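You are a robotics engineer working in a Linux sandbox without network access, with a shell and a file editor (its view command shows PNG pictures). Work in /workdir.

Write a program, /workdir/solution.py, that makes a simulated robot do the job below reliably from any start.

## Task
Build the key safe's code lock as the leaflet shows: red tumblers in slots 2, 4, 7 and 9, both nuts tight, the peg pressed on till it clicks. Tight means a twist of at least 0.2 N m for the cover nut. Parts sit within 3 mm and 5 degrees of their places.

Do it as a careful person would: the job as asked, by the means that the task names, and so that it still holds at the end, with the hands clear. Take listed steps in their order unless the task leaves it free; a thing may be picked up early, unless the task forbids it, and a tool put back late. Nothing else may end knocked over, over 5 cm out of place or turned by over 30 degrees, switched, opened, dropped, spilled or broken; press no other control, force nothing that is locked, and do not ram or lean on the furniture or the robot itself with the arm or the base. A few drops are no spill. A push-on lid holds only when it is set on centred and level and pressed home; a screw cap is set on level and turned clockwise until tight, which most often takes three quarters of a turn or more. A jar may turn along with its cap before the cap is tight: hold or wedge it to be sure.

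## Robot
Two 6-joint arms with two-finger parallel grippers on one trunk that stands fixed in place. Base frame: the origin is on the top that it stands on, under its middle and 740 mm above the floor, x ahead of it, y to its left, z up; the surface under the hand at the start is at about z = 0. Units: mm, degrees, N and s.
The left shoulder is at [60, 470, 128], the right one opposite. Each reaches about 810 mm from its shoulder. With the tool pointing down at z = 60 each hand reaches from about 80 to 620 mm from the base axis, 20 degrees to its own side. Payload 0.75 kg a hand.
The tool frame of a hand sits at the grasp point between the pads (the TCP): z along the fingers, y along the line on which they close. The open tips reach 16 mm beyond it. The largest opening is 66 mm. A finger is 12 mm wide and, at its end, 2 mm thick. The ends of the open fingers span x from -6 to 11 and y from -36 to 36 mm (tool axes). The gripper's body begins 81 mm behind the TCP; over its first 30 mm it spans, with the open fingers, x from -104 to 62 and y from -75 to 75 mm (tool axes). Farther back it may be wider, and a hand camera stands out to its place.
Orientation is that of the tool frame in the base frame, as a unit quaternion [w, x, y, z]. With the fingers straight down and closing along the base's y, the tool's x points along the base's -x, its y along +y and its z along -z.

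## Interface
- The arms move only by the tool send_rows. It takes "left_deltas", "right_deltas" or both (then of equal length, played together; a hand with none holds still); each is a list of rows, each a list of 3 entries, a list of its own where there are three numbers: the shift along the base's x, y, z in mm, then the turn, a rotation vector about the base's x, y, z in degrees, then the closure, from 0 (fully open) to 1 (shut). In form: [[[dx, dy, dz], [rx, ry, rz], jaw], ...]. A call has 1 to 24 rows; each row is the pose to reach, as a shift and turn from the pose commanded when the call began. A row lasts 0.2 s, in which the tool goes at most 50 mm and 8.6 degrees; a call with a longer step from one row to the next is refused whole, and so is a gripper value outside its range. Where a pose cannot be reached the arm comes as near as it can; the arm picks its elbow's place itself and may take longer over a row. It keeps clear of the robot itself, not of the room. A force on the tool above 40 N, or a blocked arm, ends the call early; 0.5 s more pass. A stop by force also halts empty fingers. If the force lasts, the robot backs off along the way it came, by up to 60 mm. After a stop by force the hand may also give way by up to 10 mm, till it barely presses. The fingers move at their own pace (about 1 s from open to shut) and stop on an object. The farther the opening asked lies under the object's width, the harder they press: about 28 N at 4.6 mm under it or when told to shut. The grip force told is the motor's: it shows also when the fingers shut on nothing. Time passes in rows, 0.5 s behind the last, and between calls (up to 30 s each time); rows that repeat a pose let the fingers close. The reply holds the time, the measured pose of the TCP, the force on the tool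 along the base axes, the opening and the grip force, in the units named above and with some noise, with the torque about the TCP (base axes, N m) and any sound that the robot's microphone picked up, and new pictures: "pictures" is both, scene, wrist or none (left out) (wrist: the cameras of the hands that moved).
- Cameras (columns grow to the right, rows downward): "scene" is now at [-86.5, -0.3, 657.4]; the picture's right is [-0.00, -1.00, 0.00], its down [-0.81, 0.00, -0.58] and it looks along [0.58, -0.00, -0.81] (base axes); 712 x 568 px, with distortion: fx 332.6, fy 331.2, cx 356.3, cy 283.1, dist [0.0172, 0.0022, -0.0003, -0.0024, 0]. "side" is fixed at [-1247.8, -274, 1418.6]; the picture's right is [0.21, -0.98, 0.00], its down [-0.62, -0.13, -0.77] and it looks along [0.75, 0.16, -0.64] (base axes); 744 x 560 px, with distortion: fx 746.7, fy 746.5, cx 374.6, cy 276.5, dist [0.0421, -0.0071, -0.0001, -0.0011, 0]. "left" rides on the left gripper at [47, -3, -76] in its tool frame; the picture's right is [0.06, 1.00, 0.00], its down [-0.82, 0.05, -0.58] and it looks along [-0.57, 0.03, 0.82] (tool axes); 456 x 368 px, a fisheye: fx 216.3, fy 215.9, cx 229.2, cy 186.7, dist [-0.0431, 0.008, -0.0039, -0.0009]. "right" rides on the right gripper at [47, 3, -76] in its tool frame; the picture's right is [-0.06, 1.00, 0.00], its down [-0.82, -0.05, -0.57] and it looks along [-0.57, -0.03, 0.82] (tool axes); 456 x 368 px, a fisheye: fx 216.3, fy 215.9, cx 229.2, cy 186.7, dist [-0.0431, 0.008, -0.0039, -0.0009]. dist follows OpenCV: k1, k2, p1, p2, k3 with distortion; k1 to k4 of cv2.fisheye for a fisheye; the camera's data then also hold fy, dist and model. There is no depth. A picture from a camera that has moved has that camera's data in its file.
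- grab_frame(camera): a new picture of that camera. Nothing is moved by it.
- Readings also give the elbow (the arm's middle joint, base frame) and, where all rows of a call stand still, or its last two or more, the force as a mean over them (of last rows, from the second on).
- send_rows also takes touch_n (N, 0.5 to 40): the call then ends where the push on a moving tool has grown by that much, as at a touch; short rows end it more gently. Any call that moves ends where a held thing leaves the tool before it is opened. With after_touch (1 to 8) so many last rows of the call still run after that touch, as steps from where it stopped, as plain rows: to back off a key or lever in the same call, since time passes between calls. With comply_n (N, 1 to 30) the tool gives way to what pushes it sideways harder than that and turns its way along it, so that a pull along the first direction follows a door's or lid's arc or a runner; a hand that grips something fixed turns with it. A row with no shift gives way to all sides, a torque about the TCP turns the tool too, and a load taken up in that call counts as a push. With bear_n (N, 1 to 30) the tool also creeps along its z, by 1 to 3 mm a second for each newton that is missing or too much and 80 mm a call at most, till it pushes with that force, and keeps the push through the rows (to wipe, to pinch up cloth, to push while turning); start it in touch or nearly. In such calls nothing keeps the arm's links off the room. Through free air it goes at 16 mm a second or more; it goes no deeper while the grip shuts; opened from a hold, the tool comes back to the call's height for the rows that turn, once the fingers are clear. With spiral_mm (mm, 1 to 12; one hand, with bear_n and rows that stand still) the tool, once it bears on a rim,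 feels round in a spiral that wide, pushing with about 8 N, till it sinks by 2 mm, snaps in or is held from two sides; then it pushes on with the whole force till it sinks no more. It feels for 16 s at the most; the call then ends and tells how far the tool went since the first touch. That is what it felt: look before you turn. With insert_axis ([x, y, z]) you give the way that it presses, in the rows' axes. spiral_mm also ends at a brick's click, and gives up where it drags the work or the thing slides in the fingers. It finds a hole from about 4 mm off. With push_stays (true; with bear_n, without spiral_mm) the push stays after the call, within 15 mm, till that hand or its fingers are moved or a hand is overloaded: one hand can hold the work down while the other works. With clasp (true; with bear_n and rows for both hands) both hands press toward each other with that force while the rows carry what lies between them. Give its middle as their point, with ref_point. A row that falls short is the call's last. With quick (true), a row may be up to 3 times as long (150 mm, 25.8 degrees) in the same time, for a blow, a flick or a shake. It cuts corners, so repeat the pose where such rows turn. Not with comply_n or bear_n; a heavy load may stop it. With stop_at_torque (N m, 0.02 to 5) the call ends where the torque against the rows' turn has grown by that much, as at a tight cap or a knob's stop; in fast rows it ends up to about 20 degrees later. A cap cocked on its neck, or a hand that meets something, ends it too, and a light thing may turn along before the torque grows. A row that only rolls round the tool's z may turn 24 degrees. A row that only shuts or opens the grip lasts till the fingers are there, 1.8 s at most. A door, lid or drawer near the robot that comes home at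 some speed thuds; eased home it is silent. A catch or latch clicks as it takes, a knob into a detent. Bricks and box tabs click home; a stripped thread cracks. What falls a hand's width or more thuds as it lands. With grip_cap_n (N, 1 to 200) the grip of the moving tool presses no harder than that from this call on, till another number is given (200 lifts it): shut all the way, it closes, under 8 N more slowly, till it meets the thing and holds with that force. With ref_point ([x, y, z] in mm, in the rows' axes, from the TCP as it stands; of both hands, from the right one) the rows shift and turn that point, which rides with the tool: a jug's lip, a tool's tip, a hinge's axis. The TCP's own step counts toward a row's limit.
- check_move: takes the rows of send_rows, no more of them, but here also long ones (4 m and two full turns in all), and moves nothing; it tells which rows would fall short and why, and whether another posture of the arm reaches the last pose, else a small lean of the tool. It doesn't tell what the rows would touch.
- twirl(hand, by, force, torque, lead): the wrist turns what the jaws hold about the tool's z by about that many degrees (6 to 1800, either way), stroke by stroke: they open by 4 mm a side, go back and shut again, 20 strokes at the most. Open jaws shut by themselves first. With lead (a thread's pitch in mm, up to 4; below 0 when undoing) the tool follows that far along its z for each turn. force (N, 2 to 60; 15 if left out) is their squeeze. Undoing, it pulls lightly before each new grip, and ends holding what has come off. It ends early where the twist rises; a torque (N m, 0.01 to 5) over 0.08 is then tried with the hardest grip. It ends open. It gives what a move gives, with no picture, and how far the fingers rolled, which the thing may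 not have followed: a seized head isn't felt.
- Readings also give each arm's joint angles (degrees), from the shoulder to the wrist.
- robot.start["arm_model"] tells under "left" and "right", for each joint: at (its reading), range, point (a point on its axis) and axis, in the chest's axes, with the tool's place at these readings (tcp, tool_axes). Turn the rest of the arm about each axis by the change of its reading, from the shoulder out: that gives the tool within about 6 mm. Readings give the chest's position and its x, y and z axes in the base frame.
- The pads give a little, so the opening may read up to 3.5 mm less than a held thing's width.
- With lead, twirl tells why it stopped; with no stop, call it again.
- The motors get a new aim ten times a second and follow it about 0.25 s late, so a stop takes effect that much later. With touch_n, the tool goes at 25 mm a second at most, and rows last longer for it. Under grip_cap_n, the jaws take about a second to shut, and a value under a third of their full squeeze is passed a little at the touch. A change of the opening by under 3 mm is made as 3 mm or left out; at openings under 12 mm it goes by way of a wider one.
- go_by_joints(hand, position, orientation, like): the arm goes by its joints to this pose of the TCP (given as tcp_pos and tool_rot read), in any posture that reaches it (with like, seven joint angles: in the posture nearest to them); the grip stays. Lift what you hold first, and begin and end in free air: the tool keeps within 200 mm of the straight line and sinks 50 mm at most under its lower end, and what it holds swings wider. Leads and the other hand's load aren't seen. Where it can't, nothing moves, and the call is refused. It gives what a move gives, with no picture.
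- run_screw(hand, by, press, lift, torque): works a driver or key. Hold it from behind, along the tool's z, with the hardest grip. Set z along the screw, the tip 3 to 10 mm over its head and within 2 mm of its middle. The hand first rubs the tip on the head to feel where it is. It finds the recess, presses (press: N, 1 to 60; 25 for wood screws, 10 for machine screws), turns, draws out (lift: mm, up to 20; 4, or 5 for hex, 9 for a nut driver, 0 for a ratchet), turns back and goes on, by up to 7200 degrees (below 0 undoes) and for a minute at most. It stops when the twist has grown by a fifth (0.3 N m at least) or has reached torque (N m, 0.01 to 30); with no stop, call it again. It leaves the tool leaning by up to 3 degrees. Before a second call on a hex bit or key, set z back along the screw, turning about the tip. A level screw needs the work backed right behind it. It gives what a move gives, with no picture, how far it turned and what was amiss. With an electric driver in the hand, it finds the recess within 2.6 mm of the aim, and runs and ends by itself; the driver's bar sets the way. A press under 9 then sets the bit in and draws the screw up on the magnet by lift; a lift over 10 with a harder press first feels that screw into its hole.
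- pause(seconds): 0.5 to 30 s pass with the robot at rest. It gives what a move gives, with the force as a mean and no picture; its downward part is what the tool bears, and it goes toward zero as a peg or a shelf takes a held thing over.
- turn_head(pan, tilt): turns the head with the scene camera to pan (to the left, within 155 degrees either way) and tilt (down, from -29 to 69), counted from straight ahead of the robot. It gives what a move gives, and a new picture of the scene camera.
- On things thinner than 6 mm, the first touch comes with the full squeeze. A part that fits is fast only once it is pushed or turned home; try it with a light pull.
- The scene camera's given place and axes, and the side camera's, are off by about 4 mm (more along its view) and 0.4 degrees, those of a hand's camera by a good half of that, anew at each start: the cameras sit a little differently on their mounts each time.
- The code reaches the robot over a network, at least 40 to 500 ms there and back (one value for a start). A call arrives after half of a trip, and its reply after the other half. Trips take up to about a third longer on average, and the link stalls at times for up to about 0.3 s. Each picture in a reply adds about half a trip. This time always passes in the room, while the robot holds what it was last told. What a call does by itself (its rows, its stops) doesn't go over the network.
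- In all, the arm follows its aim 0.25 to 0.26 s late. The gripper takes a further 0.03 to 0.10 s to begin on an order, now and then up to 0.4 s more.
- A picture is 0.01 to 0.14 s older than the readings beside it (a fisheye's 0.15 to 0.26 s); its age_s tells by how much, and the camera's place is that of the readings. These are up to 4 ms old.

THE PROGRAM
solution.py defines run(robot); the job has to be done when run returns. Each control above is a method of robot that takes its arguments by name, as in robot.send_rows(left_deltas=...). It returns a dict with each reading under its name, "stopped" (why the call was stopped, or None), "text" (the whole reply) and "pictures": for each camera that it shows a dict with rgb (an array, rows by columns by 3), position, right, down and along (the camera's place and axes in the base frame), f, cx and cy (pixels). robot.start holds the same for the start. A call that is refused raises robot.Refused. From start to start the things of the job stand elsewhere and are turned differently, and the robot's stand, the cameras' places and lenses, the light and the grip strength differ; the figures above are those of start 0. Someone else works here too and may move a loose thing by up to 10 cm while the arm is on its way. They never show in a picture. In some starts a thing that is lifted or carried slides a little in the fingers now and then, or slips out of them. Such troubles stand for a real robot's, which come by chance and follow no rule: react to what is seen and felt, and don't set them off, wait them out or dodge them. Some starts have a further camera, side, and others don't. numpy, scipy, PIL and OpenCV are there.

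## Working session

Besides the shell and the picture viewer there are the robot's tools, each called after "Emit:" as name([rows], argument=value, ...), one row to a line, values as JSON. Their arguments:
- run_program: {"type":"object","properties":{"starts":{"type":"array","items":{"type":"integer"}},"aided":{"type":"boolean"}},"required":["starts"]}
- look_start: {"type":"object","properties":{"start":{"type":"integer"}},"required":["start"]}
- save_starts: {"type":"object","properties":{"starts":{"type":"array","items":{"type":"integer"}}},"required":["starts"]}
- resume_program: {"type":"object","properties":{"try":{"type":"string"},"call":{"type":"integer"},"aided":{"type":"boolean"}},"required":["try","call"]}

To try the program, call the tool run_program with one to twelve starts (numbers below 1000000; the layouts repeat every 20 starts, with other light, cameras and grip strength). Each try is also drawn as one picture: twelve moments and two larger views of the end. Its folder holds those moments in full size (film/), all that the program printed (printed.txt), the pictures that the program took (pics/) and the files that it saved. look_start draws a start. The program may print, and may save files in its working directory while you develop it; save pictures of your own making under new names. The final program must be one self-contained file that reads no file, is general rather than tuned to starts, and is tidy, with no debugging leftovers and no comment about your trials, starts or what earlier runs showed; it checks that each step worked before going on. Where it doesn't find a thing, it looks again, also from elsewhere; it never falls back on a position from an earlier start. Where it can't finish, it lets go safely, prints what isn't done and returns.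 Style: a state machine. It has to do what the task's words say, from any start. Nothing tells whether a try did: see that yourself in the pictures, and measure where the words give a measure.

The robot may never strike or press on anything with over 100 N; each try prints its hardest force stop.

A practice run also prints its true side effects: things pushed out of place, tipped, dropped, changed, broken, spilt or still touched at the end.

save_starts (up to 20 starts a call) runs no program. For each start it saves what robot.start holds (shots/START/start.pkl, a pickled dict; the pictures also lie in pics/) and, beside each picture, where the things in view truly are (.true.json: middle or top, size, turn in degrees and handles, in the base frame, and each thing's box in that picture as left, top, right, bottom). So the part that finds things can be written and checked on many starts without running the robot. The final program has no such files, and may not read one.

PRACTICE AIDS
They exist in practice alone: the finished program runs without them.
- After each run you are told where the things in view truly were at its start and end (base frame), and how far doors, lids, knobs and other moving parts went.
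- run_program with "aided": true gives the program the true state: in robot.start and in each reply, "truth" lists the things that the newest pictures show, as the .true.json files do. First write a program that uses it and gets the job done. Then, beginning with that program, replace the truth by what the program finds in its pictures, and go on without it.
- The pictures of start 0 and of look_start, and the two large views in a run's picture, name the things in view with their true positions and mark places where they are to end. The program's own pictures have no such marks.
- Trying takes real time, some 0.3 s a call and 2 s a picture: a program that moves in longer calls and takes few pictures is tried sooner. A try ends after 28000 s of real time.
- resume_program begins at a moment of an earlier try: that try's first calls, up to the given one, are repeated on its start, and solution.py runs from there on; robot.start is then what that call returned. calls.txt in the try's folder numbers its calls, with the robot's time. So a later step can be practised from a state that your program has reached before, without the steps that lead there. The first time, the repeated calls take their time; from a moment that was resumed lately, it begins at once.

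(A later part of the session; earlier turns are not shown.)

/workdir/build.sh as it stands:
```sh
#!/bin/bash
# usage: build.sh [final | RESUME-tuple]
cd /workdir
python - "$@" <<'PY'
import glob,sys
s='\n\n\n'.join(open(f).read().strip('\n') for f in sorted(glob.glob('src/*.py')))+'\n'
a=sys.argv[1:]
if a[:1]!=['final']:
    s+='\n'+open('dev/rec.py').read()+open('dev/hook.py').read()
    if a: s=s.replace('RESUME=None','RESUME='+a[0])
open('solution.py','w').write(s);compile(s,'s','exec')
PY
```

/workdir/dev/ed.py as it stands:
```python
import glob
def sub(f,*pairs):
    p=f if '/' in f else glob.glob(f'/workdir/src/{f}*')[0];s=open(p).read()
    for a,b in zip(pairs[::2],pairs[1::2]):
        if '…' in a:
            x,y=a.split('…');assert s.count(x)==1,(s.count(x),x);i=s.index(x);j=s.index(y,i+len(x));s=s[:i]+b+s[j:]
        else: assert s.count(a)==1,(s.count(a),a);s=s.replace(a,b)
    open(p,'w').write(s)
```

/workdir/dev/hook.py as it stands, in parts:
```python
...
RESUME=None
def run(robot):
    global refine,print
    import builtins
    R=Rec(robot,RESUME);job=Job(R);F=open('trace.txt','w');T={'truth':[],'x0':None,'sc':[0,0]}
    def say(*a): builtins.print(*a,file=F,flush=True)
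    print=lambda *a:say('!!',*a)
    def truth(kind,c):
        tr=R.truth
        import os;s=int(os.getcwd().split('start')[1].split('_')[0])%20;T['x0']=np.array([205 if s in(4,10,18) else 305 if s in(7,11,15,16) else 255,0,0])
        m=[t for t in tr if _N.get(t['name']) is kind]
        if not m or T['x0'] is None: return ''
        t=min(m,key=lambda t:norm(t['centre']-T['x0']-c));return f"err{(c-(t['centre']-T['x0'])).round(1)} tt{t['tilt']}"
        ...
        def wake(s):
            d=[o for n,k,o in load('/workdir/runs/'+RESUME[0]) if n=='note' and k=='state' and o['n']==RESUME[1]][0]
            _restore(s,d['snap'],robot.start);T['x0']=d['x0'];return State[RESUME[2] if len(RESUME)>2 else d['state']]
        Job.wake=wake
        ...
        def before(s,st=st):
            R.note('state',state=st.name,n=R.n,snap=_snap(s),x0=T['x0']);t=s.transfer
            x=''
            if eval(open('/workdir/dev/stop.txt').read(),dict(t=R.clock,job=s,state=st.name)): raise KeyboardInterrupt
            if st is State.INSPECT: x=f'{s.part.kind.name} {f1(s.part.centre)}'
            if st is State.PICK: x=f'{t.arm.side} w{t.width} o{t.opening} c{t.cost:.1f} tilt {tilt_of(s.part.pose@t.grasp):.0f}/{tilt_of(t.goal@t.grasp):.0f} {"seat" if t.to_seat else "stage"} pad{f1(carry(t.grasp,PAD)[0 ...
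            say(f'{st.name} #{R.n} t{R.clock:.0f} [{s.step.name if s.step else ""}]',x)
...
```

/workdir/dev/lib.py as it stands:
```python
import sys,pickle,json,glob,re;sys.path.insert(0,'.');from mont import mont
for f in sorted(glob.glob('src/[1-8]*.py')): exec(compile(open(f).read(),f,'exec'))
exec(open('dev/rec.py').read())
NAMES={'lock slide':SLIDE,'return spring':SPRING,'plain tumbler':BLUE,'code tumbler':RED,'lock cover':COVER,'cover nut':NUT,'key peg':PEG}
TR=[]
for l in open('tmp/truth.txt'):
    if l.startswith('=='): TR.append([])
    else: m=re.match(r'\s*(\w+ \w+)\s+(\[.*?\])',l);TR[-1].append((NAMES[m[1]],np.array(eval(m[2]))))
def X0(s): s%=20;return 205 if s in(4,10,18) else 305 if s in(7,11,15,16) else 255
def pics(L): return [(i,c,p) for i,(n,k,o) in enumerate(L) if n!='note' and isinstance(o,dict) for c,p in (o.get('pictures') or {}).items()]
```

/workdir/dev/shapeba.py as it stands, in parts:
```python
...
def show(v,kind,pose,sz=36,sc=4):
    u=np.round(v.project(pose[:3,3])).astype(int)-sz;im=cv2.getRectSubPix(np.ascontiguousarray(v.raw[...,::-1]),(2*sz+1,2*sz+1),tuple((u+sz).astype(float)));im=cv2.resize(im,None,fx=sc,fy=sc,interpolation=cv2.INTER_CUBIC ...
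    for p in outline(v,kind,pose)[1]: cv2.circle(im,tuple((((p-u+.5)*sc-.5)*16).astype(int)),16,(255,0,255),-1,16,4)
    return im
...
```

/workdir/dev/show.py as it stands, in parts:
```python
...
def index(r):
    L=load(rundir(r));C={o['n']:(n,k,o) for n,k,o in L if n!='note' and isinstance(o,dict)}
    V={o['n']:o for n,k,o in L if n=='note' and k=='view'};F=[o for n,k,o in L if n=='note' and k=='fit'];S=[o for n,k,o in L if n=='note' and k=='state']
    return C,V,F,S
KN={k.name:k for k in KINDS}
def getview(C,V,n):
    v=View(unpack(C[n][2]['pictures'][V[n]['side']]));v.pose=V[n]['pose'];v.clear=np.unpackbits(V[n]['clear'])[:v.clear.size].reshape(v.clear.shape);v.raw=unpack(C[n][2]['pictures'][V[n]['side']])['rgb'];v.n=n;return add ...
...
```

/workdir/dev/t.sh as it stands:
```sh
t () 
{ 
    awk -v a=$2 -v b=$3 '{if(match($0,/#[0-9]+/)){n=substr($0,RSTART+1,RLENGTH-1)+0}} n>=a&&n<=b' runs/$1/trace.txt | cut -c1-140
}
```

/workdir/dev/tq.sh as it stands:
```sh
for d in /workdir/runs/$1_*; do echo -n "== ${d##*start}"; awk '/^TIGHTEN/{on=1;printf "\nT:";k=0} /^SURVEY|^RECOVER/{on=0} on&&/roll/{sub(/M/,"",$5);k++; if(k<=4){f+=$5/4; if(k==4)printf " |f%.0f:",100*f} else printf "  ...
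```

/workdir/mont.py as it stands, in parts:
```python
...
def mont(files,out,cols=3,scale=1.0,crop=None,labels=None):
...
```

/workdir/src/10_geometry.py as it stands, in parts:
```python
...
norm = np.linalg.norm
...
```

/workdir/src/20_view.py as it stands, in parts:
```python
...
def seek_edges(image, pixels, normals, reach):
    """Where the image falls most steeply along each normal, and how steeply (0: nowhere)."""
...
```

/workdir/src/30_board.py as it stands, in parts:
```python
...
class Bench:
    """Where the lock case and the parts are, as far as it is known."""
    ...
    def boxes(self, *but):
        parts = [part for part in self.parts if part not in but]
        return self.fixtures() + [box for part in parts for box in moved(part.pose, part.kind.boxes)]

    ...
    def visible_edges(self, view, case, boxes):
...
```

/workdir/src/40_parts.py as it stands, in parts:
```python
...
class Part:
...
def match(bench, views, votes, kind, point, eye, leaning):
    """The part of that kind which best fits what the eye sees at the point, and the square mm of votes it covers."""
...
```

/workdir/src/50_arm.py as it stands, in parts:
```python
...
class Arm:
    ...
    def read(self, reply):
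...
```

Emit:
run_program(starts=[67,68,69,72,75,76,77,78])

```text
start 67: the program ran to its end; ended at 970 s after 530 calls; force stops 0; side effects: none; picture: runs/041_start67/film.png
truly, at the start (base frame, mm): lock slide middle [469.0, -2.0, 24.0], turned -175.0 degrees; return spring middle [474.0, 127.0, 25.0], turned -170.0 degrees; plain tumbler middle [373.0, 360.0, 14.0], turned -105.0 degrees; code tumbler middle [307.0, 320.0, 26.0], turned -23.0 degrees; plain tumbler middle [171.0, -57.0, 14.0], turned 50.0 degrees; code tumbler middle [174.0, 155.0, 14.0], turned -174.0 degrees; plain tumbler middle [443.0, 303.0, 26.0], turned -31.0 degrees; plain tumbler middle [164.0, 249.0, 14.0], turned -102.0 degrees; code tumbler middle [378.0, 109.0, 26.0], turned -64.0 degrees; plain tumbler middle [283.0, 247.0, 26.0], turned 168.0 degrees; code tumbler middle [228.0, 131.0, 26.0], turned 57.0 degrees; plain tumbler middle [423.0, 241.0, 26.0], turned -47.0 degrees; lock cover middle [275.0, -235.0, 33.0], turned -90.0 degrees; cover nut middle [441.0, -93.0, 19.0], turned 101.0 degrees; cover nut middle [473.0, -316.0, 19.0], turned 97.0 degrees; key peg middle [418.0, -325.0, 21.0], turned -174.0 degrees
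truly, at the end (base frame, mm): lock slide middle [305.0, 11.0, 36.0], turned -90.0 degrees; return spring middle [305.0, -55.0, 37.0], turned 153.0 degrees; plain tumbler middle [277.0, -50.0, 38.0], turned -90.0 degrees; plain tumbler middle [333.0, 50.0, 38.0], turned 90.0 degrees; plain tumbler middle [277.0, -1.0, 38.0], turned -90.0 degrees; plain tumbler middle [277.0, 50.0, 38.0], turned -90.0 degrees; code tumbler middle [333.0, 25.0, 38.0], turned -90.0 degrees; plain tumbler middle [333.0, 0.0, 38.0], turned -90.0 degrees; code tumbler middle [333.0, -25.0, 38.0], turned 90.0 degrees; plain tumbler middle [333.0, -50.0, 38.0], turned -90.0 degrees; lock cover middle [305.0, -1.0, 66.0], turned -90.0 degrees; cover nut middle [305.0, 83.0, 64.0], turned 109.0 degrees; cover nut middle [305.0, -83.0, 64.0], turned 129.0 degrees; key peg middle [305.0, -1.0, 85.0], turned -16.0 degrees; letter box door of flat 7 middle [262.0, -596.0, 267.0], turned to 0.0 degrees (shut 0.0, open 88.0); letter flap of flat 7 middle [262.0, -596.0, 300.0], turned to -0.0 degrees (shut 0.0, open 80.0)
truly, parts that move: letter box door of flat 7 turns from 0 (shut) to 88 (open) degrees: 0 at the start, 0 to 0 on the way, 0 at the end; letter box door of flat 5 turns from 0 (shut) to 88 (open) degrees: 0 at the start, 0 to 0 on the way, 0 at the end; letter box door of flat 8 turns from 0 (shut) to 88 (open) degrees: 0 at the start, 0 to 0 on the way, 0 at the end; letter flap of flat 7 turns from 0 (shut) to 80 (open) degrees: -0 at the start, -0 to -0 on the way, -0 at the end
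done 16 calls 530 attempts [2, 2, 2, 2, 2, 2, 2, 2, 2, 2, 2, 2, 2, 2, 2, 2]

start 68: the program ran to its end; ended at 985 s after 537 calls; force stops 0; side effects: none; picture: runs/041_start68/film.png
truly, at the start (base frame, mm): lock slide middle [359.0, 209.0, 24.0], turned -139.0 degrees; return spring middle [409.0, -56.0, 25.0], turned 144.0 degrees; plain tumbler middle [396.0, 273.0, 26.0], turned 23.0 degrees; code tumbler middle [281.0, 370.0, 4.0], turned 63.0 degrees; plain tumbler middle [166.0, 217.0, 26.0], turned -105.0 degrees; code tumbler middle [130.0, 198.0, 14.0], turned 155.0 degrees; plain tumbler middle [324.0, 145.0, 26.0], turned 0.0 degrees; plain tumbler middle [112.0, -64.0, 14.0], turned 116.0 degrees; code tumbler middle [300.0, 150.0, 26.0], turned -90.0 degrees; plain tumbler middle [124.0, 141.0, 14.0], turned -75.0 degrees; code tumbler middle [179.0, 340.0, 26.0], turned 9.0 degrees; plain tumbler middle [357.0, 371.0, 7.0], turned 4.0 degrees; lock cover middle [225.0, -235.0, 33.0], turned -90.0 degrees; cover nut middle [355.0, -216.0, 19.0], turned -101.0 degrees; cover nut middle [308.0, -288.0, 19.0], turned -45.0 degrees; key peg middle [350.0, -328.0, 21.0], turned 143.0 degrees
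truly, at the end (base frame, mm): lock slide middle [255.0, 11.0, 36.0], turned 90.0 degrees; return spring middle [255.0, -55.0, 37.0], turned 162.0 degrees; plain tumbler middle [227.0, 0.0, 38.0], turned 91.0 degrees; code tumbler middle [227.0, -25.0, 38.0], turned 90.0 degrees; plain tumbler middle [227.0, 50.0, 38.0], turned -90.0 degrees; code tumbler middle [282.0, -24.0, 38.0], turned -90.0 degrees; plain tumbler middle [283.0, 50.0, 38.0], turned 90.0 degrees; plain tumbler middle [283.0, 0.0, 38.0], turned 89.0 degrees; code tumbler middle [283.0, 25.0, 38.0], turned -90.0 degrees; plain tumbler middle [282.0, -50.0, 38.0], turned -90.0 degrees; code tumbler middle [227.0, 26.0, 38.0], turned 91.0 degrees; plain tumbler middle [227.0, -50.0, 38.0], turned -90.0 degrees; lock cover middle [255.0, 0.0, 66.0], turned -90.0 degrees; cover nut middle [255.0, 83.0, 64.0], turned -73.0 degrees; cover nut middle [255.0, -83.0, 64.0], turned -29.0 degrees; key peg middle [255.0, 0.0, 85.0], turned 137.0 degrees
done 16 calls 537 attempts [2, 2, 2, 2, 2, 2, 2, 2, 2, 2, 2, 2, 2, 2, 3, 2]

start 69: the program ran to its end; ended at 1081 s after 603 calls; force stops 0; side effects: none; picture: runs/041_start69/film.png
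truly, at the start (base frame, mm): lock slide middle [395.0, -164.0, 24.0], turned -35.0 degrees; return spring middle [390.0, 191.0, 25.0], turned -68.0 degrees; plain tumbler middle [290.0, 338.0, 26.0], turned -39.0 degrees; code tumbler middle [431.0, 222.0, 26.0], turned 83.0 degrees; plain tumbler middle [249.0, 144.0, 26.0], turned -28.0 degrees; code tumbler middle [120.0, 275.0, 14.0], turned -102.0 degrees; plain tumbler middle [263.0, 257.0, 26.0], turned 76.0 degrees; plain tumbler middle [115.0, 97.0, 4.0], turned -175.0 degrees; code tumbler middle [389.0, 349.0, 26.0], turned 59.0 degrees; plain tumbler middle [248.0, 198.0, 26.0], turned -174.0 degrees; code tumbler middle [207.0, 372.0, 4.0], turned -20.0 degrees; plain tumbler middle [337.0, 251.0, 26.0], turned -46.0 degrees; lock cover middle [225.0, -235.0, 33.0], turned -90.0 degrees; cover nut middle [343.0, 116.0, 19.0], turned 167.0 degrees; cover nut middle [330.0, -348.0, 19.0], turned -90.0 degrees; key peg middle [388.0, -278.0, 21.0], turned 148.0 degrees
truly, at the end (base frame, mm): lock cover middle [255.0, 0.0, 66.0], turned -90.0 degrees; cover nut middle [255.0, 83.0, 64.0], turned 146.0 degrees; cover nut middle [255.0, -83.0, 64.0], turned -63.0 degrees; key peg middle [255.0, -1.0, 85.0], turned 136.0 degrees; letter box door of flat 7 middle [212.0, -596.0, 267.0], turned to 0.0 degrees (shut 0.0, open 88.0)
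truly, parts that move: letter box door of flat 7 turns from 0 (shut) to 88 (open) degrees: 0 at the start, 0 to 0 on the way, 0 at the end
done 16 calls 603 attempts [2, 2, 2, 2, 5, 9, 2, 2, 2, 2, 2, 2, 2, 2, 2, 2]

start 72: the program ran to its end; ended at 1229 s after 563 calls; force stops 0; side effects: none; picture: runs/041_start72/film.png
truly, at the start (base frame, mm): lock slide middle [400.0, -44.0, 24.0], turned 53.0 degrees; return spring middle [396.0, 100.0, 25.0], turned 144.0 degrees; plain tumbler middle [388.0, 318.0, 26.0], turned 4.0 degrees; code tumbler middle [338.0, 282.0, 26.0], turned -19.0 degrees; plain tumbler middle [166.0, 56.0, 26.0], turned -27.0 degrees; code tumbler middle [165.0, 122.0, 26.0], turned 28.0 degrees; plain tumbler middle [250.0, 156.0, 26.0], turned 162.0 degrees; plain tumbler middle [120.0, 66.0, 14.0], turned 27.0 degrees; code tumbler middle [377.0, 236.0, 26.0], turned -51.0 degrees; plain tumbler middle [232.0, 383.0, 4.0], turned 12.0 degrees; code tumbler middle [174.0, -4.0, 26.0], turned 134.0 degrees; plain tumbler middle [251.0, 347.0, 26.0], turned -179.0 degrees; lock cover middle [225.0, -235.0, 33.0], turned -90.0 degrees; cover nut middle [432.0, -182.0, 19.0], turned 117.0 degrees; cover nut middle [307.0, -136.0, 19.0], turned -67.0 degrees; key peg middle [401.0, -276.0, 21.0], turned -12.0 degrees
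truly, at the end (base frame, mm): lock slide middle [255.0, 10.0, 36.0], turned 90.0 degrees; plain tumbler middle [227.0, 0.0, 38.0], turned 90.0 degrees; code tumbler middle [227.0, -25.0, 38.0], turned 90.0 degrees; plain tumbler middle [283.0, 0.0, 38.0], turned -90.0 degrees; code tumbler middle [282.0, -25.0, 38.0], turned 90.0 degrees; plain tumbler middle [283.0, 50.0, 38.0], turned -90.0 degrees; plain tumbler middle [283.0, -51.0, 38.0], turned -90.0 degrees; code tumbler middle [227.0, 25.0, 38.0], turned -90.0 degrees; plain tumbler middle [227.0, -50.0, 38.0], turned -90.0 degrees; code tumbler middle [283.0, 24.0, 38.0], turned 90.0 degrees; plain tumbler middle [227.0, 50.0, 38.0], turned -88.0 degrees; lock cover middle [254.0, -1.0, 66.0], turned -90.0 degrees; cover nut middle [255.0, -83.0, 64.0], turned 121.0 degrees; cover nut middle [255.0, 83.0, 64.0], turned -60.0 degrees; key peg middle [254.0, -1.0, 84.0], turned 167.0 degrees; letter box door of flat 7 middle [212.0, -596.0, 267.0], turned to 0.0 degrees (shut 0.0, open 88.0)
truly, parts that move: letter box door of flat 7 turns from 0 (shut) to 88 (open) degrees: 0 at the start, 0 to 0 on the way, 0 at the end
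done 16 calls 563 attempts [2, 2, 2, 2, 2, 2, 2, 2, 2, 2, 2, 3, 2, 2, 2, 2]

start 75: the program ran to its end; ended at 1158 s after 588 calls; force stops 0; side effects: none; picture: runs/041_start75/film.png
truly, at the start (base frame, mm): lock slide middle [430.0, 50.0, 24.0], turned 149.0 degrees; return spring middle [481.0, 115.0, 25.0], turned -63.0 degrees; plain tumbler middle [396.0, 334.0, 26.0], turned -23.0 degrees; code tumbler middle [390.0, 303.0, 16.0], turned -177.0 degrees; plain tumbler middle [208.0, -40.0, 26.0], turned -29.0 degrees; code tumbler middle [234.0, 317.0, 26.0], turned 41.0 degrees; plain tumbler middle [375.0, 161.0, 26.0], turned -94.0 degrees; plain tumbler middle [222.0, 217.0, 26.0], turned 165.0 degrees; code tumbler middle [393.0, 244.0, 26.0], turned -141.0 degrees; plain tumbler middle [291.0, 167.0, 26.0], turned -121.0 degrees; code tumbler middle [214.0, 65.0, 26.0], turned -106.0 degrees; plain tumbler middle [304.0, 289.0, 26.0], turned -29.0 degrees; lock cover middle [275.0, -235.0, 33.0], turned -90.0 degrees; cover nut middle [423.0, -152.0, 19.0], turned -147.0 degrees; cover nut middle [482.0, -299.0, 19.0], turned -76.0 degrees; key peg middle [418.0, -378.0, 9.0], turned 140.0 degrees
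truly, at the end (base frame, mm): lock cover middle [305.0, 0.0, 66.0], turned -90.0 degrees; cover nut middle [305.0, 83.0, 64.0], turned -135.0 degrees; cover nut middle [305.0, -83.0, 64.0], turned -59.0 degrees; key peg middle [304.0, -1.0, 86.0], turned 46.0 degrees; letter box door of flat 7 middle [262.0, -596.0, 267.0], turned to 0.0 degrees (shut 0.0, open 88.0); letter flap of flat 7 middle [262.0, -596.0, 300.0], turned to -0.0 degrees (shut 0.0, open 80.0); letter box door of flat 5 middle [262.0, -596.0, 392.0], turned to 0.0 degrees (shut 0.0, open 88.0); letter box lock of flat 7 middle [162.0, -610.0, 250.0], turned to 0.0 degrees (shut 0.0, open 90.0); letter box door of flat 8 middle [-8.0, -596.0, 267.0], turned to 0.0 degrees (shut 0.0, open 88.0)
truly, parts that move: letter box door of flat 7 turns from 0 (shut) to 88 (open) degrees: 0 at the start, 0 to 0 on the way, 0 at the end; letter flap of flat 7 turns from 0 (shut) to 80 (open) degrees: -0 at the start, -0 to -0 on the way, -0 at the end; letter box door of flat 5 turns from 0 (shut) to 88 (open) degrees: 0 at the start, 0 to 0 on the way, 0 at the end; letter box lock of flat 7 turns from 0 (shut) to 90 (open) degrees: 0 at the start, 0 to 0 on the way, 0 at the end; letter box door of flat 8 turns from 0 (shut) to 88 (open) degrees: 0 at the start, 0 to 0 on the way, 0 at the end; letter flap of flat 8 turns from 0 (shut) to 80 (open) degrees: -0 at the start, -0 to -0 on the way, -0 at the end; letter box door of flat 6 turns from 0 (shut) to 88 (open) degrees: 0 at the start, 0 to 0 on the way, 0 at the end; letter box lock of flat 5 turns from 0 (shut) to 90 (open) degrees: 0 at the start, 0 to 0 on the way, 0 at the end
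done 16 calls 588 attempts [2, 2, 2, 2, 2, 2, 2, 2, 2, 2, 2, 2, 2, 2, 2, 3]

start 76: the program ran to its end; ended at 1202 s after 590 calls; force stops 0; side effects: none; picture: runs/041_start76/film.png
truly, at the start (base frame, mm): lock slide middle [474.0, -32.0, 24.0], turned 171.0 degrees; return spring middle [489.0, 203.0, 25.0], turned 67.0 degrees; plain tumbler middle [312.0, 182.0, 26.0], turned 39.0 degrees; code tumbler middle [388.0, 266.0, 26.0], turned 162.0 degrees; plain tumbler middle [174.0, 307.0, 14.0], turned -77.0 degrees; code tumbler middle [171.0, 123.0, 14.0], turned 124.0 degrees; plain tumbler middle [321.0, 263.0, 26.0], turned 101.0 degrees; plain tumbler middle [176.0, 348.0, 14.0], turned -10.0 degrees; code tumbler middle [438.0, 267.0, 26.0], turned 13.0 degrees; plain tumbler middle [164.0, 41.0, 4.0], turned 169.0 degrees; code tumbler middle [285.0, 261.0, 26.0], turned 2.0 degrees; plain tumbler middle [466.0, 255.0, 26.0], turned 1.0 degrees; lock cover middle [275.0, -235.0, 33.0], turned -90.0 degrees; cover nut middle [428.0, -136.0, 19.0], turned -84.0 degrees; cover nut middle [476.0, -227.0, 19.0], turned -19.0 degrees; key peg middle [418.0, -267.0, 21.0], turned 90.0 degrees
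truly, at the end (base frame, mm): lock slide middle [304.0, 11.0, 36.0], turned -90.0 degrees; return spring middle [304.0, -55.0, 37.0], turned 26.0 degrees; plain tumbler middle [333.0, 50.0, 38.0], turned 90.0 degrees; code tumbler middle [277.0, 25.0, 38.0], turned -90.0 degrees; plain tumbler middle [277.0, 50.0, 38.0], turned -91.0 degrees; code tumbler middle [333.0, 25.0, 38.0], turned -90.0 degrees; plain tumbler middle [332.0, 0.0, 38.0], turned 90.0 degrees; plain tumbler middle [276.0, -50.0, 38.0], turned -90.0 degrees; code tumbler middle [277.0, -26.0, 38.0], turned 90.0 degrees; plain tumbler middle [276.0, 0.0, 38.0], turned 90.0 degrees; code tumbler middle [333.0, -25.0, 38.0], turned 90.0 degrees; plain tumbler middle [332.0, -50.0, 38.0], turned -90.0 degrees; lock cover middle [304.0, -1.0, 66.0], turned -90.0 degrees; cover nut middle [305.0, 83.0, 64.0], turned -75.0 degrees; cover nut middle [304.0, -83.0, 64.0], turned -25.0 degrees; key peg middle [304.0, -1.0, 85.0], turned -41.0 degrees
done 16 calls 590 attempts [3, 2, 2, 2, 2, 2, 2, 2, 2, 2, 3, 2, 2, 2, 3, 2]

start 77: the program ran to its end; ended at 1336 s after 667 calls; force stops 0; side effects: none; picture: runs/041_start77/film.png
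truly, at the start (base frame, mm): lock slide middle [377.0, 159.0, 24.0], turned 142.0 degrees; return spring middle [473.0, 10.0, 7.0], turned -90.0 degrees; plain tumbler middle [328.0, 27.0, 26.0], turned 49.0 degrees; code tumbler middle [380.0, 371.0, 4.0], turned -98.0 degrees; plain tumbler middle [116.0, 59.0, 14.0], turned -46.0 degrees; code tumbler middle [132.0, 140.0, 14.0], turned -104.0 degrees; plain tumbler middle [268.0, 348.0, 26.0], turned 23.0 degrees; plain tumbler middle [117.0, -40.0, 4.0], turned -171.0 degrees; code tumbler middle [290.0, 371.0, 4.0], turned 168.0 degrees; plain tumbler middle [112.0, 166.0, 14.0], turned -63.0 degrees; code tumbler middle [111.0, 211.0, 4.0], turned -160.0 degrees; plain tumbler middle [402.0, 271.0, 26.0], turned 124.0 degrees; lock cover middle [225.0, -235.0, 33.0], turned -90.0 degrees; cover nut middle [370.0, -151.0, 19.0], turned -100.0 degrees; cover nut middle [434.0, -318.0, 19.0], turned -91.0 degrees; key peg middle [404.0, -233.0, 21.0], turned 58.0 degrees
truly, at the end (base frame, mm): lock slide middle [255.0, 11.0, 36.0], turned 90.0 degrees; plain tumbler middle [283.0, 50.0, 38.0], turned 90.0 degrees; code tumbler middle [227.0, 25.0, 38.0], turned 90.0 degrees; plain tumbler middle [283.0, 0.0, 38.0], turned -90.0 degrees; code tumbler middle [283.0, 25.0, 38.0], turned -89.0 degrees; plain tumbler middle [227.0, 50.0, 38.0], turned 90.0 degrees; plain tumbler middle [227.0, 0.0, 38.0], turned -90.0 degrees; code tumbler middle [227.0, -25.0, 38.0], turned 91.0 degrees; plain tumbler middle [283.0, -50.0, 38.0], turned 90.0 degrees; code tumbler middle [283.0, -25.0, 38.0], turned -90.0 degrees; plain tumbler middle [227.0, -50.0, 38.0], turned 90.0 degrees; lock cover middle [255.0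, 0.0, 66.0], turned -90.0 degrees; cover nut middle [255.0, -83.0, 64.0], turned -96.0 degrees; cover nut middle [255.0, 83.0, 64.0], turned -48.0 degrees; key peg middle [255.0, 0.0, 84.0], turned -31.0 degrees; letter box door of flat 7 middle [212.0, -596.0, 267.0], turned to 0.0 degrees (shut 0.0, open 88.0)
truly, parts that move: letter box door of flat 7 turns from 0 (shut) to 88 (open) degrees: 0 at the start, 0 to 0 on the way, 0 at the end
done 16 calls 667 attempts [2, 5, 2, 3, 4, 3, 2, 2, 2, 2, 5, 2, 2, 2, 2, 2]

start 78: the program ran to its end; ended at 1326 s after 615 calls; force stops 0; side effects: none; picture: runs/041_start78/film.png
truly, at the start (base frame, mm): lock slide middle [353.0, 184.0, 24.0], turned -43.0 degrees; return spring middle [424.0, 59.0, 7.0], turned 88.0 degrees; plain tumbler middle [202.0, 287.0, 26.0], turned 156.0 degrees; code tumbler middle [361.0, 260.0, 26.0], turned 178.0 degrees; plain tumbler middle [70.0, -24.0, 14.0], turned 148.0 degrees; code tumbler middle [198.0, 215.0, 16.0], turned -5.0 degrees; plain tumbler middle [290.0, 259.0, 26.0], turned 51.0 degrees; plain tumbler middle [93.0, 164.0, 26.0], turned -75.0 degrees; code tumbler middle [335.0, 320.0, 26.0], turned 160.0 degrees; plain tumbler middle [120.0, 247.0, 26.0], turned 79.0 degrees; code tumbler middle [177.0, 349.0, 26.0], turned -157.0 degrees; plain tumbler middle [226.0, 146.0, 26.0], turned -49.0 degrees; lock cover middle [175.0, -235.0, 33.0], turned -90.0 degrees; cover nut middle [432.0, -51.0, 14.0], turned -100.0 degrees; cover nut middle [382.0, -294.0, 19.0], turned -122.0 degrees; key peg middle [374.0, -253.0, 21.0], turned -141.0 degrees
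truly, at the end (base frame, mm): lock cover middle [205.0, 0.0, 66.0], turned -90.0 degrees; cover nut middle [205.0, -83.0, 64.0], turned 130.0 degrees; cover nut middle [205.0, 83.0, 64.0], turned -111.0 degrees; key peg middle [205.0, -1.0, 85.0], turned 10.0 degrees; letter box door of flat 7 middle [162.0, -596.0, 267.0], turned to 0.0 degrees (shut 0.0, open 88.0); letter flap of flat 7 middle [162.0, -596.0, 300.0], turned to -0.0 degrees (shut 0.0, open 80.0); letter box door of flat 5 middle [162.0, -596.0, 392.0], turned to 0.0 degrees (shut 0.0, open 88.0); letter flap of flat 5 middle [162.0, -596.0, 425.0], turned to -0.0 degrees (shut 0.0, open 80.0)
truly, parts that move: letter box door of flat 7 turns from 0 (shut) to 88 (open) degrees: 0 at the start, 0 to 0 on the way, 0 at the end; letter flap of flat 7 turns from 0 (shut) to 80 (open) degrees: -0 at the start, -0 to -0 on the way, -0 at the end; letter box door of flat 5 turns from 0 (shut) to 88 (open) degrees: 0 at the start, 0 to 0 on the way, 0 at the end; letter box lock of flat 7 turns from 0 (shut) to 90 (open) degrees: 0 at the start, 0 to 0 on the way, 0 at the end; letter flap of flat 5 turns from 0 (shut) to 80 (open) degrees: -0 at the start, -0 to -0 on the way, -0 at the end
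done 16 calls 615 attempts [2, 13, 2, 2, 2, 2, 2, 2, 2, 2, 2, 2, 2, 2, 5, 2]
```

```bash
cd /workdir; cat > dev/ev.sh <<'EOF'
# only the events
for d in /workdir/runs/$1_*; do echo "== ${d##*start} $(grep -E '^[A-Z]+ #' $d/trace.txt | tail -1) maxpeck $(bash -c "grep -E '^PICK|lower' $d/trace.txt" | awk '/^PICK/{c=0} /lower -/{c++; if(c>m)m=c} END{print m}') regNONE $(grep -c NONE $d/trace.txt)"; awk '{if(match($0,/#[0-9]+/)){n=substr($0,RSTART,RLENGTH)}} /^SEARCH/{printf " SEARCH%s",n} /^!!|Error/&&!/is built/{s=$0;sub(/stopped in row [0-9]+ /,"",s);printf " %s{%s}",n,substr(s,4,62)}' $d/trace.txt | cut -c1-900; done
EOF
bash dev/ev.sh 041; bash dev/tq.sh 041 | tr '\n' ' '
```

```text
== 67 FINISH #529 t967 []  maxpeck 2 regNONE 9
== 68 FINISH #536 t981 []  maxpeck 4 regNONE 5
== 69 FINISH #602 t1078 []  maxpeck 2 regNONE 5
 #116{pick: the fingers do not get round the red tumbler} #165{pick: the fingers do not get round the red tumbler} #194{pick: the fingers do not get round the red tumbler}
== 72 FINISH #562 t1226 []  maxpeck 5 regNONE 5
== 75 FINISH #587 t1154 []  maxpeck 4 regNONE 14
 SEARCH#493
== 76 FINISH #589 t1198 []  maxpeck 3 regNONE 9
 #37{the slide does not sit right}
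== 77 FINISH #666 t1333 []  maxpeck 1 regNONE 19
== 78 FINISH #614 t1322 []  maxpeck 4 regNONE 4
 SEARCH#65 #486{set_down: no room for the hand}
== 67 T: |f10: 30 36 43 49 T: |f10: 27 34 38 42 44 == 68 T: |f9: 29 37 43 38 32 21 |f9: 30 23 16 27 40 45 T: |f13: 50 43 == 69 T: |f10: 39 43 32 35 24 12 |f15: 26 19 47 56 T: |f10: 38 47 == 72 T: |f8: 36 24 17 18 29 47 |f8: 46 52 T: |f5: 29 33 33 25 16 17 |f7: 18 29 38 51 == 75 T: |f10: 31 22 17 21 34 42 |f8: 39 43 T: |f10: 41 31 29 29 16 11 |f10: 18 29 43 45 == 76 T: |f11: 23 29 37 44 41 42 |f10: 43 33 28 27 17 18 |f11: 23 43 52 T: |f12: 37 34 30 27 20 29 |f10: 32 46 47 == 77 T: |f10: 26 32 36 38 36 37 |f12: 33 28 23 20 11 22 |f10: 22 34 37 26 27 23 |f8: 33 28 21 20 8 24 T: |f9: 15 36 35 48 == 78 T: |f8: 34 38 45 T: |f7: 39 40 
```

```bash
cd /workdir && . dev/t.sh; t 041_start76 18 60; t 041_start78 478 500; grep -h NONE runs/041_start77/trace.txt | tr -d '\n' | sed 's/ *reg//g;s/NONE//g'; echo; for r in 039 038; do for d in runs/${r}_*; do echo -n "$(grep -c NONE $d/trace.txt) "; done; done
```

```text
  load #18 h[0 0 -1.5 0 1.1 0.1] s0.73/0.73 o11.5 seat[0.8 -1.3 22.2] 
  load #19 h[-0.6 0 -1.5 0.1 1.7 0.2] s0.72/0.73 o11.5 seat[0.4 0.3 16.2] 
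  lower + [-0.2 -0.3 9.5] F[-0.6, -1.9, 6.5]
  lower - [0.2 -0.9 6.9] F[-1.0, -4.1, 14.0]
  load #25 h[0 -0.1 -0.9 0 -3.8 0] s0.76/0.82 o11.5 seat[0 -1.3 6] 
  load #26 h[0.3 0 -1.1 0.1 -3.3 0.1] s0.88/0.92 o11.5 seat[0.2 -0.2 14.3] 
  lower + [-0.2 0.6 9.9] F[-0.2, 0.9, 5.2]
  lower - [0.1 0.4 6.3] F[-1.6, -3.1, 8.2]
  load #32 h[-0.2 0 -0.8 0.1 -6.9 0.2] s0.81/0.89 o11.5 seat[-0.1 0.7 6.2] 
CHECK #34 t67 [slide] 
  check #37 d[0.1 1.8 5 8.5 -0.1 0.5] s0.65 
!! the slide does not sit right
  check #37 d[-0.1 0.2 0.2 0.1 0.4 0.1] s0.65 
PLAN #37 t77 [slide] 
PICK #37 t77 [slide] left w12 o26 c0.3 tilt 9/0 seat pad[0 0 6]
  follow_part #38 d[-0.4 -0.5 -0.1 0.5 0 -0.2] s0.90 
  follow_part #39 d[0 -0.4 0 0.3 -0.1 0.1] s0.76 
  load #41 h[-0.4 -0.2 -0.8 -0.1 -0.2 0] s0.84/0.83 o11.5 seat[-0.6 3.2 29.9] 
SEAT #41 t86 [slide] 
  load #42 h[0.5 -0.2 -1.2 -0.1 -0.3 0] s0.82/0.89 o11.5 seat[-0.2 2.9 27.9] 
  load #43 h[0.5 -0.4 -0.9 -0.3 -1 -0.5] s0.74/0.84 o11.5 seat[0.1 1.5 19.1] 
  load #44 h[0.4 -0.4 -1.1 -0.3 -0.4 -0.4] s0.75/0.84 o11.5 seat[0 0.9 15.3] 
  lower + [-0.7 1 8.9] F[6.5, -11.5, -1.6]
  lower + [-0.8 0.6 4.2] F[1.8, -3.0, 0.9]
  load #47 h[0.5 -0.3 -1.5 -0.2 0.4 -0.3] s0.80/0.86 o11.5 seat[-0.5 0.5 4.5] 
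CHECK #49 t96 [slide] 
  check #51 d[-0.2 0.6 -1.8 -0.2 -2.8 0.2] s0.77 
SURVEY #51 t101 [spring] 
CHOOSE #53 t106 [spring] 
INSPECT #53 t106 [spring] spring [182.4 201.7 25]
  found #55 blue tumbler [161.1 255 26.2] t0 s0.80 
  found #55 spring [184.3 203.3 25] t0 s0.79 
PLAN #55 t112 [spring] 
PICK #55 t112 [spring] left w14 o28 c0.1 tilt 10/10 seat pad[0 0 0]
  reg #56 NONE
  follow_part #56 d[-0.8 0.3 -0.2 0.1 -0.2 -0.6] s0.71 
  reg #57 NONE
  follow_part #57 d[0.1 -0.2 -0.1 0.1 0.3 0.4] s0.63 
  reg #59 NONE
  load #59 h[-0.4 0 -1 0 0.3 0] s0.71/0.63 o12.7 seat[184.8 259.3 19.9] 
SEAT #59 t122 [spring] 
  load #60 h[-0.4 0 -1 0 0.3 0] s0.71/0.63 o12.7 seat[-2.7 -2.5 34.9] 
  follow_part #478 d[0.2 0.1 0.2 0.9 -0.1 1.8] s0.77 
  follow_part #480 d[-0.1 -0.1 0.1 0.7 -0.5 1.1] s0.80 
  follow_part #482 d[-0.1 0 0.1 0.5 0.1 1.5] s0.70 
  load #484 h[-0.7 0.2 2.9 0.1 4.8 0] s0.71/0.93 o24.4 seat[125.3 23 -26.1] 
SET_DOWN #484 t1044 [right nut] 
  load #486 h[-0.7 0.3 2.3 0.3 4.3 0.4] s0.87/0.90 o24.4 seat[125.4 143.1 -19.3] 
!! set_down: no room for the hand
RECOVER #486 t1052 [right nut] 
SET_DOWN #488 t1054 [right nut] 
  load #489 h[0 -0.1 0.3 -0.3 -2.3 -0.5] s0.91/0.91 o24.4 seat[125.4 22.4 -18.1] 
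  load #490 h[-0.1 0 0.6 -0.1 -4.1 0] s0.79/0.80 o24.4 seat[125.4 22 -38.6] 
  lower + [0.6 -0.6 -0.9] F[1.4, -1.2, 3.4]
INSPECT #494 t1063 [right nut] nut [124.2 -60.1 22.9]
  found #497 nut [124.8 -56.3 25] t90 s0.96 
PLAN #497 t1074 [right nut] 
PICK #497 t1074 [right nut] right w26 o40 c3.4 tilt 30/60 seat pad[0 0 1]
  follow_part #498 d[0.2 0.4 -0.1 0.1 0.1 0.5] s0.88 
  follow_part #499 d[0.1 -0.1 -0.3 0.2 -0.1 0.4] s0.63 
 #38  #40  #42  #44  #63  #150  #151  #153  #155  #184  #185  #187  #189  #280  #330  #396  #419  #420  #422 
6 7 5 5 0 8 7 9 5 16 17 12 4 11 
```

```bash
cd /workdir && cat > tmp/e.py <<'EOF'
import sys; sys.path.insert(0,'dev')
from ed import sub
sub('dev/hook.py','''    global refine,print
    import builtins
''','''    global refine,print,RESUME
    import builtins,os
    if isinstance(RESUME,list): RESUME=[r for r in RESUME if r[0].split('start')[1].split('_')[0]==os.getcwd().split('start')[1].split('_')[0]][0]
''','dict(t=R.clock,job=s,state=st.name)','dict(t=R.clock,job=s,state=st.name,more=sum(x.done for x in s.steps)-T.get("d0",0))',
"T['x0']=d['x0'];return","T['x0']=d['x0'];T['d0']=sum(x.done for x in s.steps);return")
EOF
python tmp/e.py; echo 't>3500 or more>0' > dev/stop.txt; ./build.sh "[('040_start68',280),('040_start72',332),('040_start67',411)]"; sed -n 279,281p runs/040_start68/calls.txt | cut -c1-150
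```

```text
279 502.1 s send_rows
280 508.7 s send_rows
281 509.5 s send_rows
```

Emit:
resume_program(try="040_start68", call=280)

```text
start 68: the program ran to its end; ended at 650 s after 86 calls; force stops 0; side effects: none; picture: runs/042_start68/film.png
truly, at the start (base frame, mm): lock slide middle [359.0, 209.0, 24.0], turned -139.0 degrees; return spring middle [409.0, -56.0, 25.0], turned 144.0 degrees; plain tumbler middle [396.0, 273.0, 26.0], turned 23.0 degrees; code tumbler middle [281.0, 370.0, 4.0], turned 63.0 degrees; plain tumbler middle [166.0, 217.0, 26.0], turned -105.0 degrees; code tumbler middle [130.0, 198.0, 14.0], turned 155.0 degrees; plain tumbler middle [324.0, 145.0, 26.0], turned 0.0 degrees; plain tumbler middle [112.0, -64.0, 14.0], turned 116.0 degrees; code tumbler middle [300.0, 150.0, 26.0], turned -90.0 degrees; plain tumbler middle [124.0, 141.0, 14.0], turned -75.0 degrees; code tumbler middle [179.0, 340.0, 26.0], turned 9.0 degrees; plain tumbler middle [357.0, 371.0, 7.0], turned 4.0 degrees; lock cover middle [225.0, -235.0, 33.0], turned -90.0 degrees; cover nut middle [355.0, -216.0, 19.0], turned -101.0 degrees; cover nut middle [308.0, -288.0, 19.0], turned -45.0 degrees; key peg middle [350.0, -328.0, 21.0], turned 143.0 degrees
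truly, at the end (base frame, mm): lock slide middle [253.0, 13.0, 36.0], turned 89.0 degrees; return spring middle [252.0, -53.0, 37.0], turned 160.0 degrees; plain tumbler middle [225.0, 2.0, 38.0], turned 89.0 degrees; code tumbler middle [225.0, -67.0, 52.0], turned 89.0 degrees; plain tumbler middle [227.0, 52.0, 38.0], turned -91.0 degrees; code tumbler middle [280.0, -23.0, 38.0], turned -92.0 degrees; plain tumbler middle [283.0, 52.0, 38.0], turned 88.0 degrees; plain tumbler middle [282.0, 1.0, 38.0], turned 88.0 degrees; code tumbler middle [282.0, 26.0, 38.0], turned -91.0 degrees; plain tumbler middle [280.0, -49.0, 38.0], turned -91.0 degrees; code tumbler middle [226.0, 27.0, 38.0], turned 88.0 degrees; plain tumbler middle [224.0, -47.0, 38.0], turned -91.0 degrees; lock cover middle [225.0, -235.0, 33.0], turned -90.0 degrees; cover nut middle [355.0, -216.0, 19.0], turned -101.0 degrees; cover nut middle [308.0, -288.0, 19.0], turned -45.0 degrees; key peg middle [349.0, -330.0, 21.0], turned -147.0 degrees
done 12 calls 366 attempts [2, 2, 2, 2, 2, 2, 2, 2, 2, 2, 2, 9, 0, 0, 0, 0]
```

Emit:
resume_program(try="040_start72", call=332)

```text
start 72: the program ran to its end; ended at 921 s after 91 calls; force stops 0; side effects: none; picture: runs/043_start72/film.png
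truly, at the start (base frame, mm): lock slide middle [400.0, -44.0, 24.0], turned 53.0 degrees; return spring middle [396.0, 100.0, 25.0], turned 144.0 degrees; plain tumbler middle [388.0, 318.0, 26.0], turned 4.0 degrees; code tumbler middle [338.0, 282.0, 26.0], turned -19.0 degrees; plain tumbler middle [166.0, 56.0, 26.0], turned -27.0 degrees; code tumbler middle [165.0, 122.0, 26.0], turned 28.0 degrees; plain tumbler middle [250.0, 156.0, 26.0], turned 162.0 degrees; plain tumbler middle [120.0, 66.0, 14.0], turned 27.0 degrees; code tumbler middle [377.0, 236.0, 26.0], turned -51.0 degrees; plain tumbler middle [232.0, 383.0, 4.0], turned 12.0 degrees; code tumbler middle [174.0, -4.0, 26.0], turned 134.0 degrees; plain tumbler middle [251.0, 347.0, 26.0], turned -179.0 degrees; lock cover middle [225.0, -235.0, 33.0], turned -90.0 degrees; cover nut middle [432.0, -182.0, 19.0], turned 117.0 degrees; cover nut middle [307.0, -136.0, 19.0], turned -67.0 degrees; key peg middle [401.0, -276.0, 21.0], turned -12.0 degrees
truly, at the end (base frame, mm): lock slide middle [255.0, 10.0, 36.0], turned 90.0 degrees; plain tumbler middle [227.0, -1.0, 38.0], turned 90.0 degrees; code tumbler middle [227.0, -25.0, 38.0], turned 90.0 degrees; plain tumbler middle [283.0, 0.0, 38.0], turned -90.0 degrees; code tumbler middle [283.0, -26.0, 38.0], turned 90.0 degrees; plain tumbler middle [283.0, 50.0, 38.0], turned -91.0 degrees; plain tumbler middle [283.0, -51.0, 38.0], turned -90.0 degrees; code tumbler middle [227.0, 25.0, 38.0], turned -89.0 degrees; plain tumbler middle [227.0, -50.0, 38.0], turned -89.0 degrees; code tumbler middle [284.0, 25.0, 38.0], turned 90.0 degrees; plain tumbler middle [228.0, 50.0, 38.0], turned -90.0 degrees; lock cover middle [255.0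, -1.0, 67.0], turned -90.0 degrees; cover nut middle [432.0, -182.0, 19.0], turned 117.0 degrees; cover nut middle [255.0, 83.0, 64.0], turned -68.0 degrees; key peg middle [401.0, -278.0, 21.0], turned -83.0 degrees; lock case middle [255.0, 0.0, 42.0], turned -90.0 degrees
done 14 calls 423 attempts [2, 2, 2, 2, 2, 2, 2, 2, 2, 2, 2, 3, 2, 6, 0, 0]
```

```bash
cd /workdir; . dev/t.sh; t 042_start68 280 370 | grep -vE "^(CHOOSE|SURVEY)" | cut -c1-110; bash dev/ev.sh 043; t 043_start72 332 360 | grep -E "found|PICK"
```

```text
WAKE #280 t0 [slide] 
RECOVER #280 t0 [tumbler 0] 
INSPECT #285 t517 [tumbler 0] blue tumbler [-28.4 -41.2 44]
  found #287 blue tumbler [-28.3 -42.5 44] t67 s0.94 
PLAN #287 t524 [tumbler 0] 
PICK #287 t524 [tumbler 0] left w14 o21 c4.5 tilt 37/30 seat pad[0 2 7]
  follow_part #289 d[-0.3 1.5 -0.1 0.1 -0.3 -1.2] s0.56 
  reg #290 NONE
  follow_part #290 d[-0.2 -1.4 0.1 0 -0.4 -1.4] s0.60 
  reg #292 NONE
  follow_part #292 d[0.2 1.6 -0.1 0.1 -0.4 -1.7] s0.35 
  reg #294 NONE
  follow_part #294 d[-0.1 0.5 0 0.2 -0.5 -0.6] s0.39 
  reg #296 NONE
  load #296 h[0.2 0 0.2 0 0.2 0] s0.00/0.49 o13.0 seat[2 11.5 36.4] 
SEAT #296 t541 [tumbler 0] 
  reg #298 2.7 [0.8 -0.7 2.1 -0.4 -0.1 0.2]
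  load #298 h[-0.3 0 0.1 0.1 -0.8 -0.2] s0.44/0.46 o13.0 seat[2.4 -1.5 38.9] 
  load #299 h[-0.2 0 0.1 0.1 -0.7 -0.3] s0.40/0.41 o13.0 seat[0.3 -1.2 23.6] 
  load #300 h[0 0 0.2 0 -0.3 -0.1] s0.46/0.46 o13.0 seat[0.4 -1.3 17.7] 
  lower - [0.2 -1.6 16.6] F[-0.4, 1.6, 8.3]
  load #302 h[-1.3 0 -0.1 0 -3.5 0.1] s0.44/0.44 o13.0 seat[0.2 1.4 16.5] 
  lower - [-1.1 -0.7 13.8] F[-2.5, 3.2, 10.8]
  load #305 h[-2.4 0 -1.4 -0.1 6.1 0.4] s0.48/0.97 o13.0 seat[0.2 1.6 16.4] 
  lower - [1.2 -1.2 15.2] F[-3.0, 9.6, 2.9]
  reg #307 1.6 [0.3 -0.7 1.1 -0.3 0 0.1]
  load #307 h[-2.3 0 -1.4 -0.3 6 0.9] s0.95/0.96 o13.0 seat[2.2 -1.1 16.5] 
  lower - [1.8 -1.4 16] F[1.5, -4.3, 8.1]
  load #309 h[-2.4 0 -1.4 -0.2 6.6 0.6] s0.96/0.96 o13.0 seat[1.4 1.1 15.8] 
  lower - [0.5 0.5 15.3] F[-3.8, 12.9, 4.0]
  load #311 h[-2.7 0 -1.4 -0.1 7.4 0.6] s0.93/0.92 o13.0 seat[1.1 -0.6 18.1] 
  lower - [0.9 -1 15] F[1.7, -0.4, 7.7]
  load #313 h[-0.8 0 -0.2 -0.2 21.4 0.7] s0.52/0.93 o12.8 seat[0.8 -0.6 14.5] 
  lower - [-0.8 -1.2 10.5] F[3.0, -7.2, 8.6]
!! seat: the blue tumbler has turned in the fingers
RECOVER #317 t567 [tumbler 0] 
SET_DOWN #319 t569 [tumbler 0] 
  load #320 h[-0.1 0 0 0.1 0.2 -0.2] s0.99/0.99 o12.8 seat[154.6 107 15.5] 
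  load #321 h[0 0 0 0.1 0.4 -0.3] s0.98/0.98 o12.8 seat[154.9 107.5 -4.6] 
  lower + [-1.2 0 -1.6] F[2.0, -2.5, 2.0]
INSPECT #325 t580 [tumbler 0] blue tumbler [124.4 60.4 23.6]
  found #327 blue tumbler [121.3 65 16.1] t90 s0.91 
PLAN #327 t584 [tumbler 0] 
PICK #327 t584 [tumbler 0] right w14 o28 c6.2 tilt 40/50 stage pad[0 3.5 0]
  follow_part #329 d[0.1 -0.1 0 0 0 0.4] s0.97 
  follow_part #330 d[-0.1 0.2 -0.1 -0.1 0.1 0.5] s0.97 
  follow_part #332 d[-0.1 0.1 -0.1 0 0 -0.3] s0.96 
  load #334 h[-1.5 0 1.9 0 -0.1 0] s0.97/0.99 o12.6 seat[153.4 114.9 5.7] 
SET_DOWN #334 t598 [tumbler 0] 
  load #336 h[-0.8 0 2 0 0.4 0] s0.83/0.83 o12.6 seat[155.7 -10.8 14.7] 
  load #337 h[-0.7 0.1 2.1 0 0.3 -0.1] s0.91/0.92 o12.6 seat[155.9 -11.2 -4.9] 
  lower - [1.1 1.9 3.8] F[-8.7, -5.7, 1.6]
INSPECT #340 t610 [tumbler 0] blue tumbler [126.4 -58.7 29.6]
  found #342 blue tumbler [126 -58 26] t0 s0.90 
PLAN #342 t616 [tumbler 0] 
PICK #342 t616 [tumbler 0] right w8 o22 c0.4 tilt 0/0 seat pad[0 0 7]
  follow_part #343 d[0 -0.4 0 -0.1 0.1 -0.2] s0.99 
  follow_part #344 d[0.1 0.1 0 -0.3 0 0.1] s0.99 
  reg #346 NONE
  load #346 h[-0.6 -0.1 -0.6 0.2 0.3 -0.1] s0.99/0.99 o6.7 seat[157.4 -10.7 17.8] 
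SEAT #346 t627 [tumbler 0] 
  load #347 h[-0.5 -0.1 -0.6 0.1 1.1 -0.3] s0.96/0.97 o6.7 seat[0.9 -2.2 34.7] 
  load #348 h[-0.6 -0.1 -0.6 0.1 0.2 -0.2] s0.91/0.91 o6.7 seat[1.6 -1.4 22.6] 
  load #349 h[-0.8 0 -0.7 0 2.1 -0.1] s0.85/0.92 o6.7 seat[1.3 -0.4 16.9] 
  lower - [2.4 -0.9 13.9] F[1.3, 0.1, 15.3]
  load #352 h[-0.6 -0.1 -0.6 0 -0.1 0] s0.96/0.97 o6.7 seat[-1.3 -0.4 16] 
  lower - [-2.3 1.2 12.8] F[-1.0, 1.3, 15.2]
  load #355 h[-0.6 -0.2 -0.6 0.2 0.7 -0.1] s0.99/0.83 o6.7 seat[1.1 -1.1 15.9] 
  lower - [2.2 -0.7 12.8] F[1.8, 2.8, 13.1]
  load #358 h[-0.6 -0.1 -0.6 0.1 0.9 -0.1] s0.86/0.86 o6.7 seat[0.6 -0.7 16.3] 
  lower + [-0.9 -0.7 6.7] F[-1.3, -5.6, 1.7]
  lower + [-0.2 -0.2 3.2] F[0.2, 0.7, 3.5]
  load #362 h[-0.5 -0.1 -0.6 0.1 0.4 -0.2] s0.38/0.51 o6.7 seat[-0.6 -0.2 3] 
CHECK #364 t645 [tumbler 0] 
  check #366 d[-0.4 -0.2 -0.3 0.5 -1.1 0.4] s0.96 
STOPPED
== 72 TIGHTEN #410 t904 [left nut]  maxpeck  regNONE 0
  found #339 nut [26.3 47.7 63.9] t0 s0.80 
PICK #339 t750 [left nut] left w26 o40 c0.2 tilt 0/0 seat pad[0 0 4]
```

```bash
cd /workdir && cat > dev/showreg.py <<'EOF'
# showreg.py RUN/N n n: bench edges over the views
exec(open('dev/show.py').read())
C,V,F,S=index(sys.argv[1]);ims=[]
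for n in map(int,sys.argv[2:]):
    v=getview(C,V,n);s=[s for s in S if s['n']<n][-1]['snap'];b=Bench();b.case=V[n]['case'];b.parts=[Part(**{**s['parts'][i],'kind':KN[s['parts'][i]['kind']]}) for i in s['bench']['parts']]
    e,px,nr=b.visible_edges(v,b.case,b.boxes());im=cv2.resize(v.raw[...,::-1],None,fx=1.5,fy=1.5)
    image = v.rgb[..., 0] / max(np.percentile(v.rgb[::4, ::4, 0], 90), 60);f,st=seek_edges(image,px,nr,2);ok=(st>.03)&(norm(f-px,axis=1)<1)
    for p,o in zip(px,ok): cv2.circle(im,tuple(np.round((p+.5)*1.5-.5).astype(int).tolist()),1,(0,255,0) if o else (255,0,255),-1)
    ims.append(im);print(n,ok.sum(),len(ok))
mont(ims,'tmp/a.png',2)
EOF
python dev/showreg.py 042/68 289 290
```

```text
289 77 126
290 25 83
```

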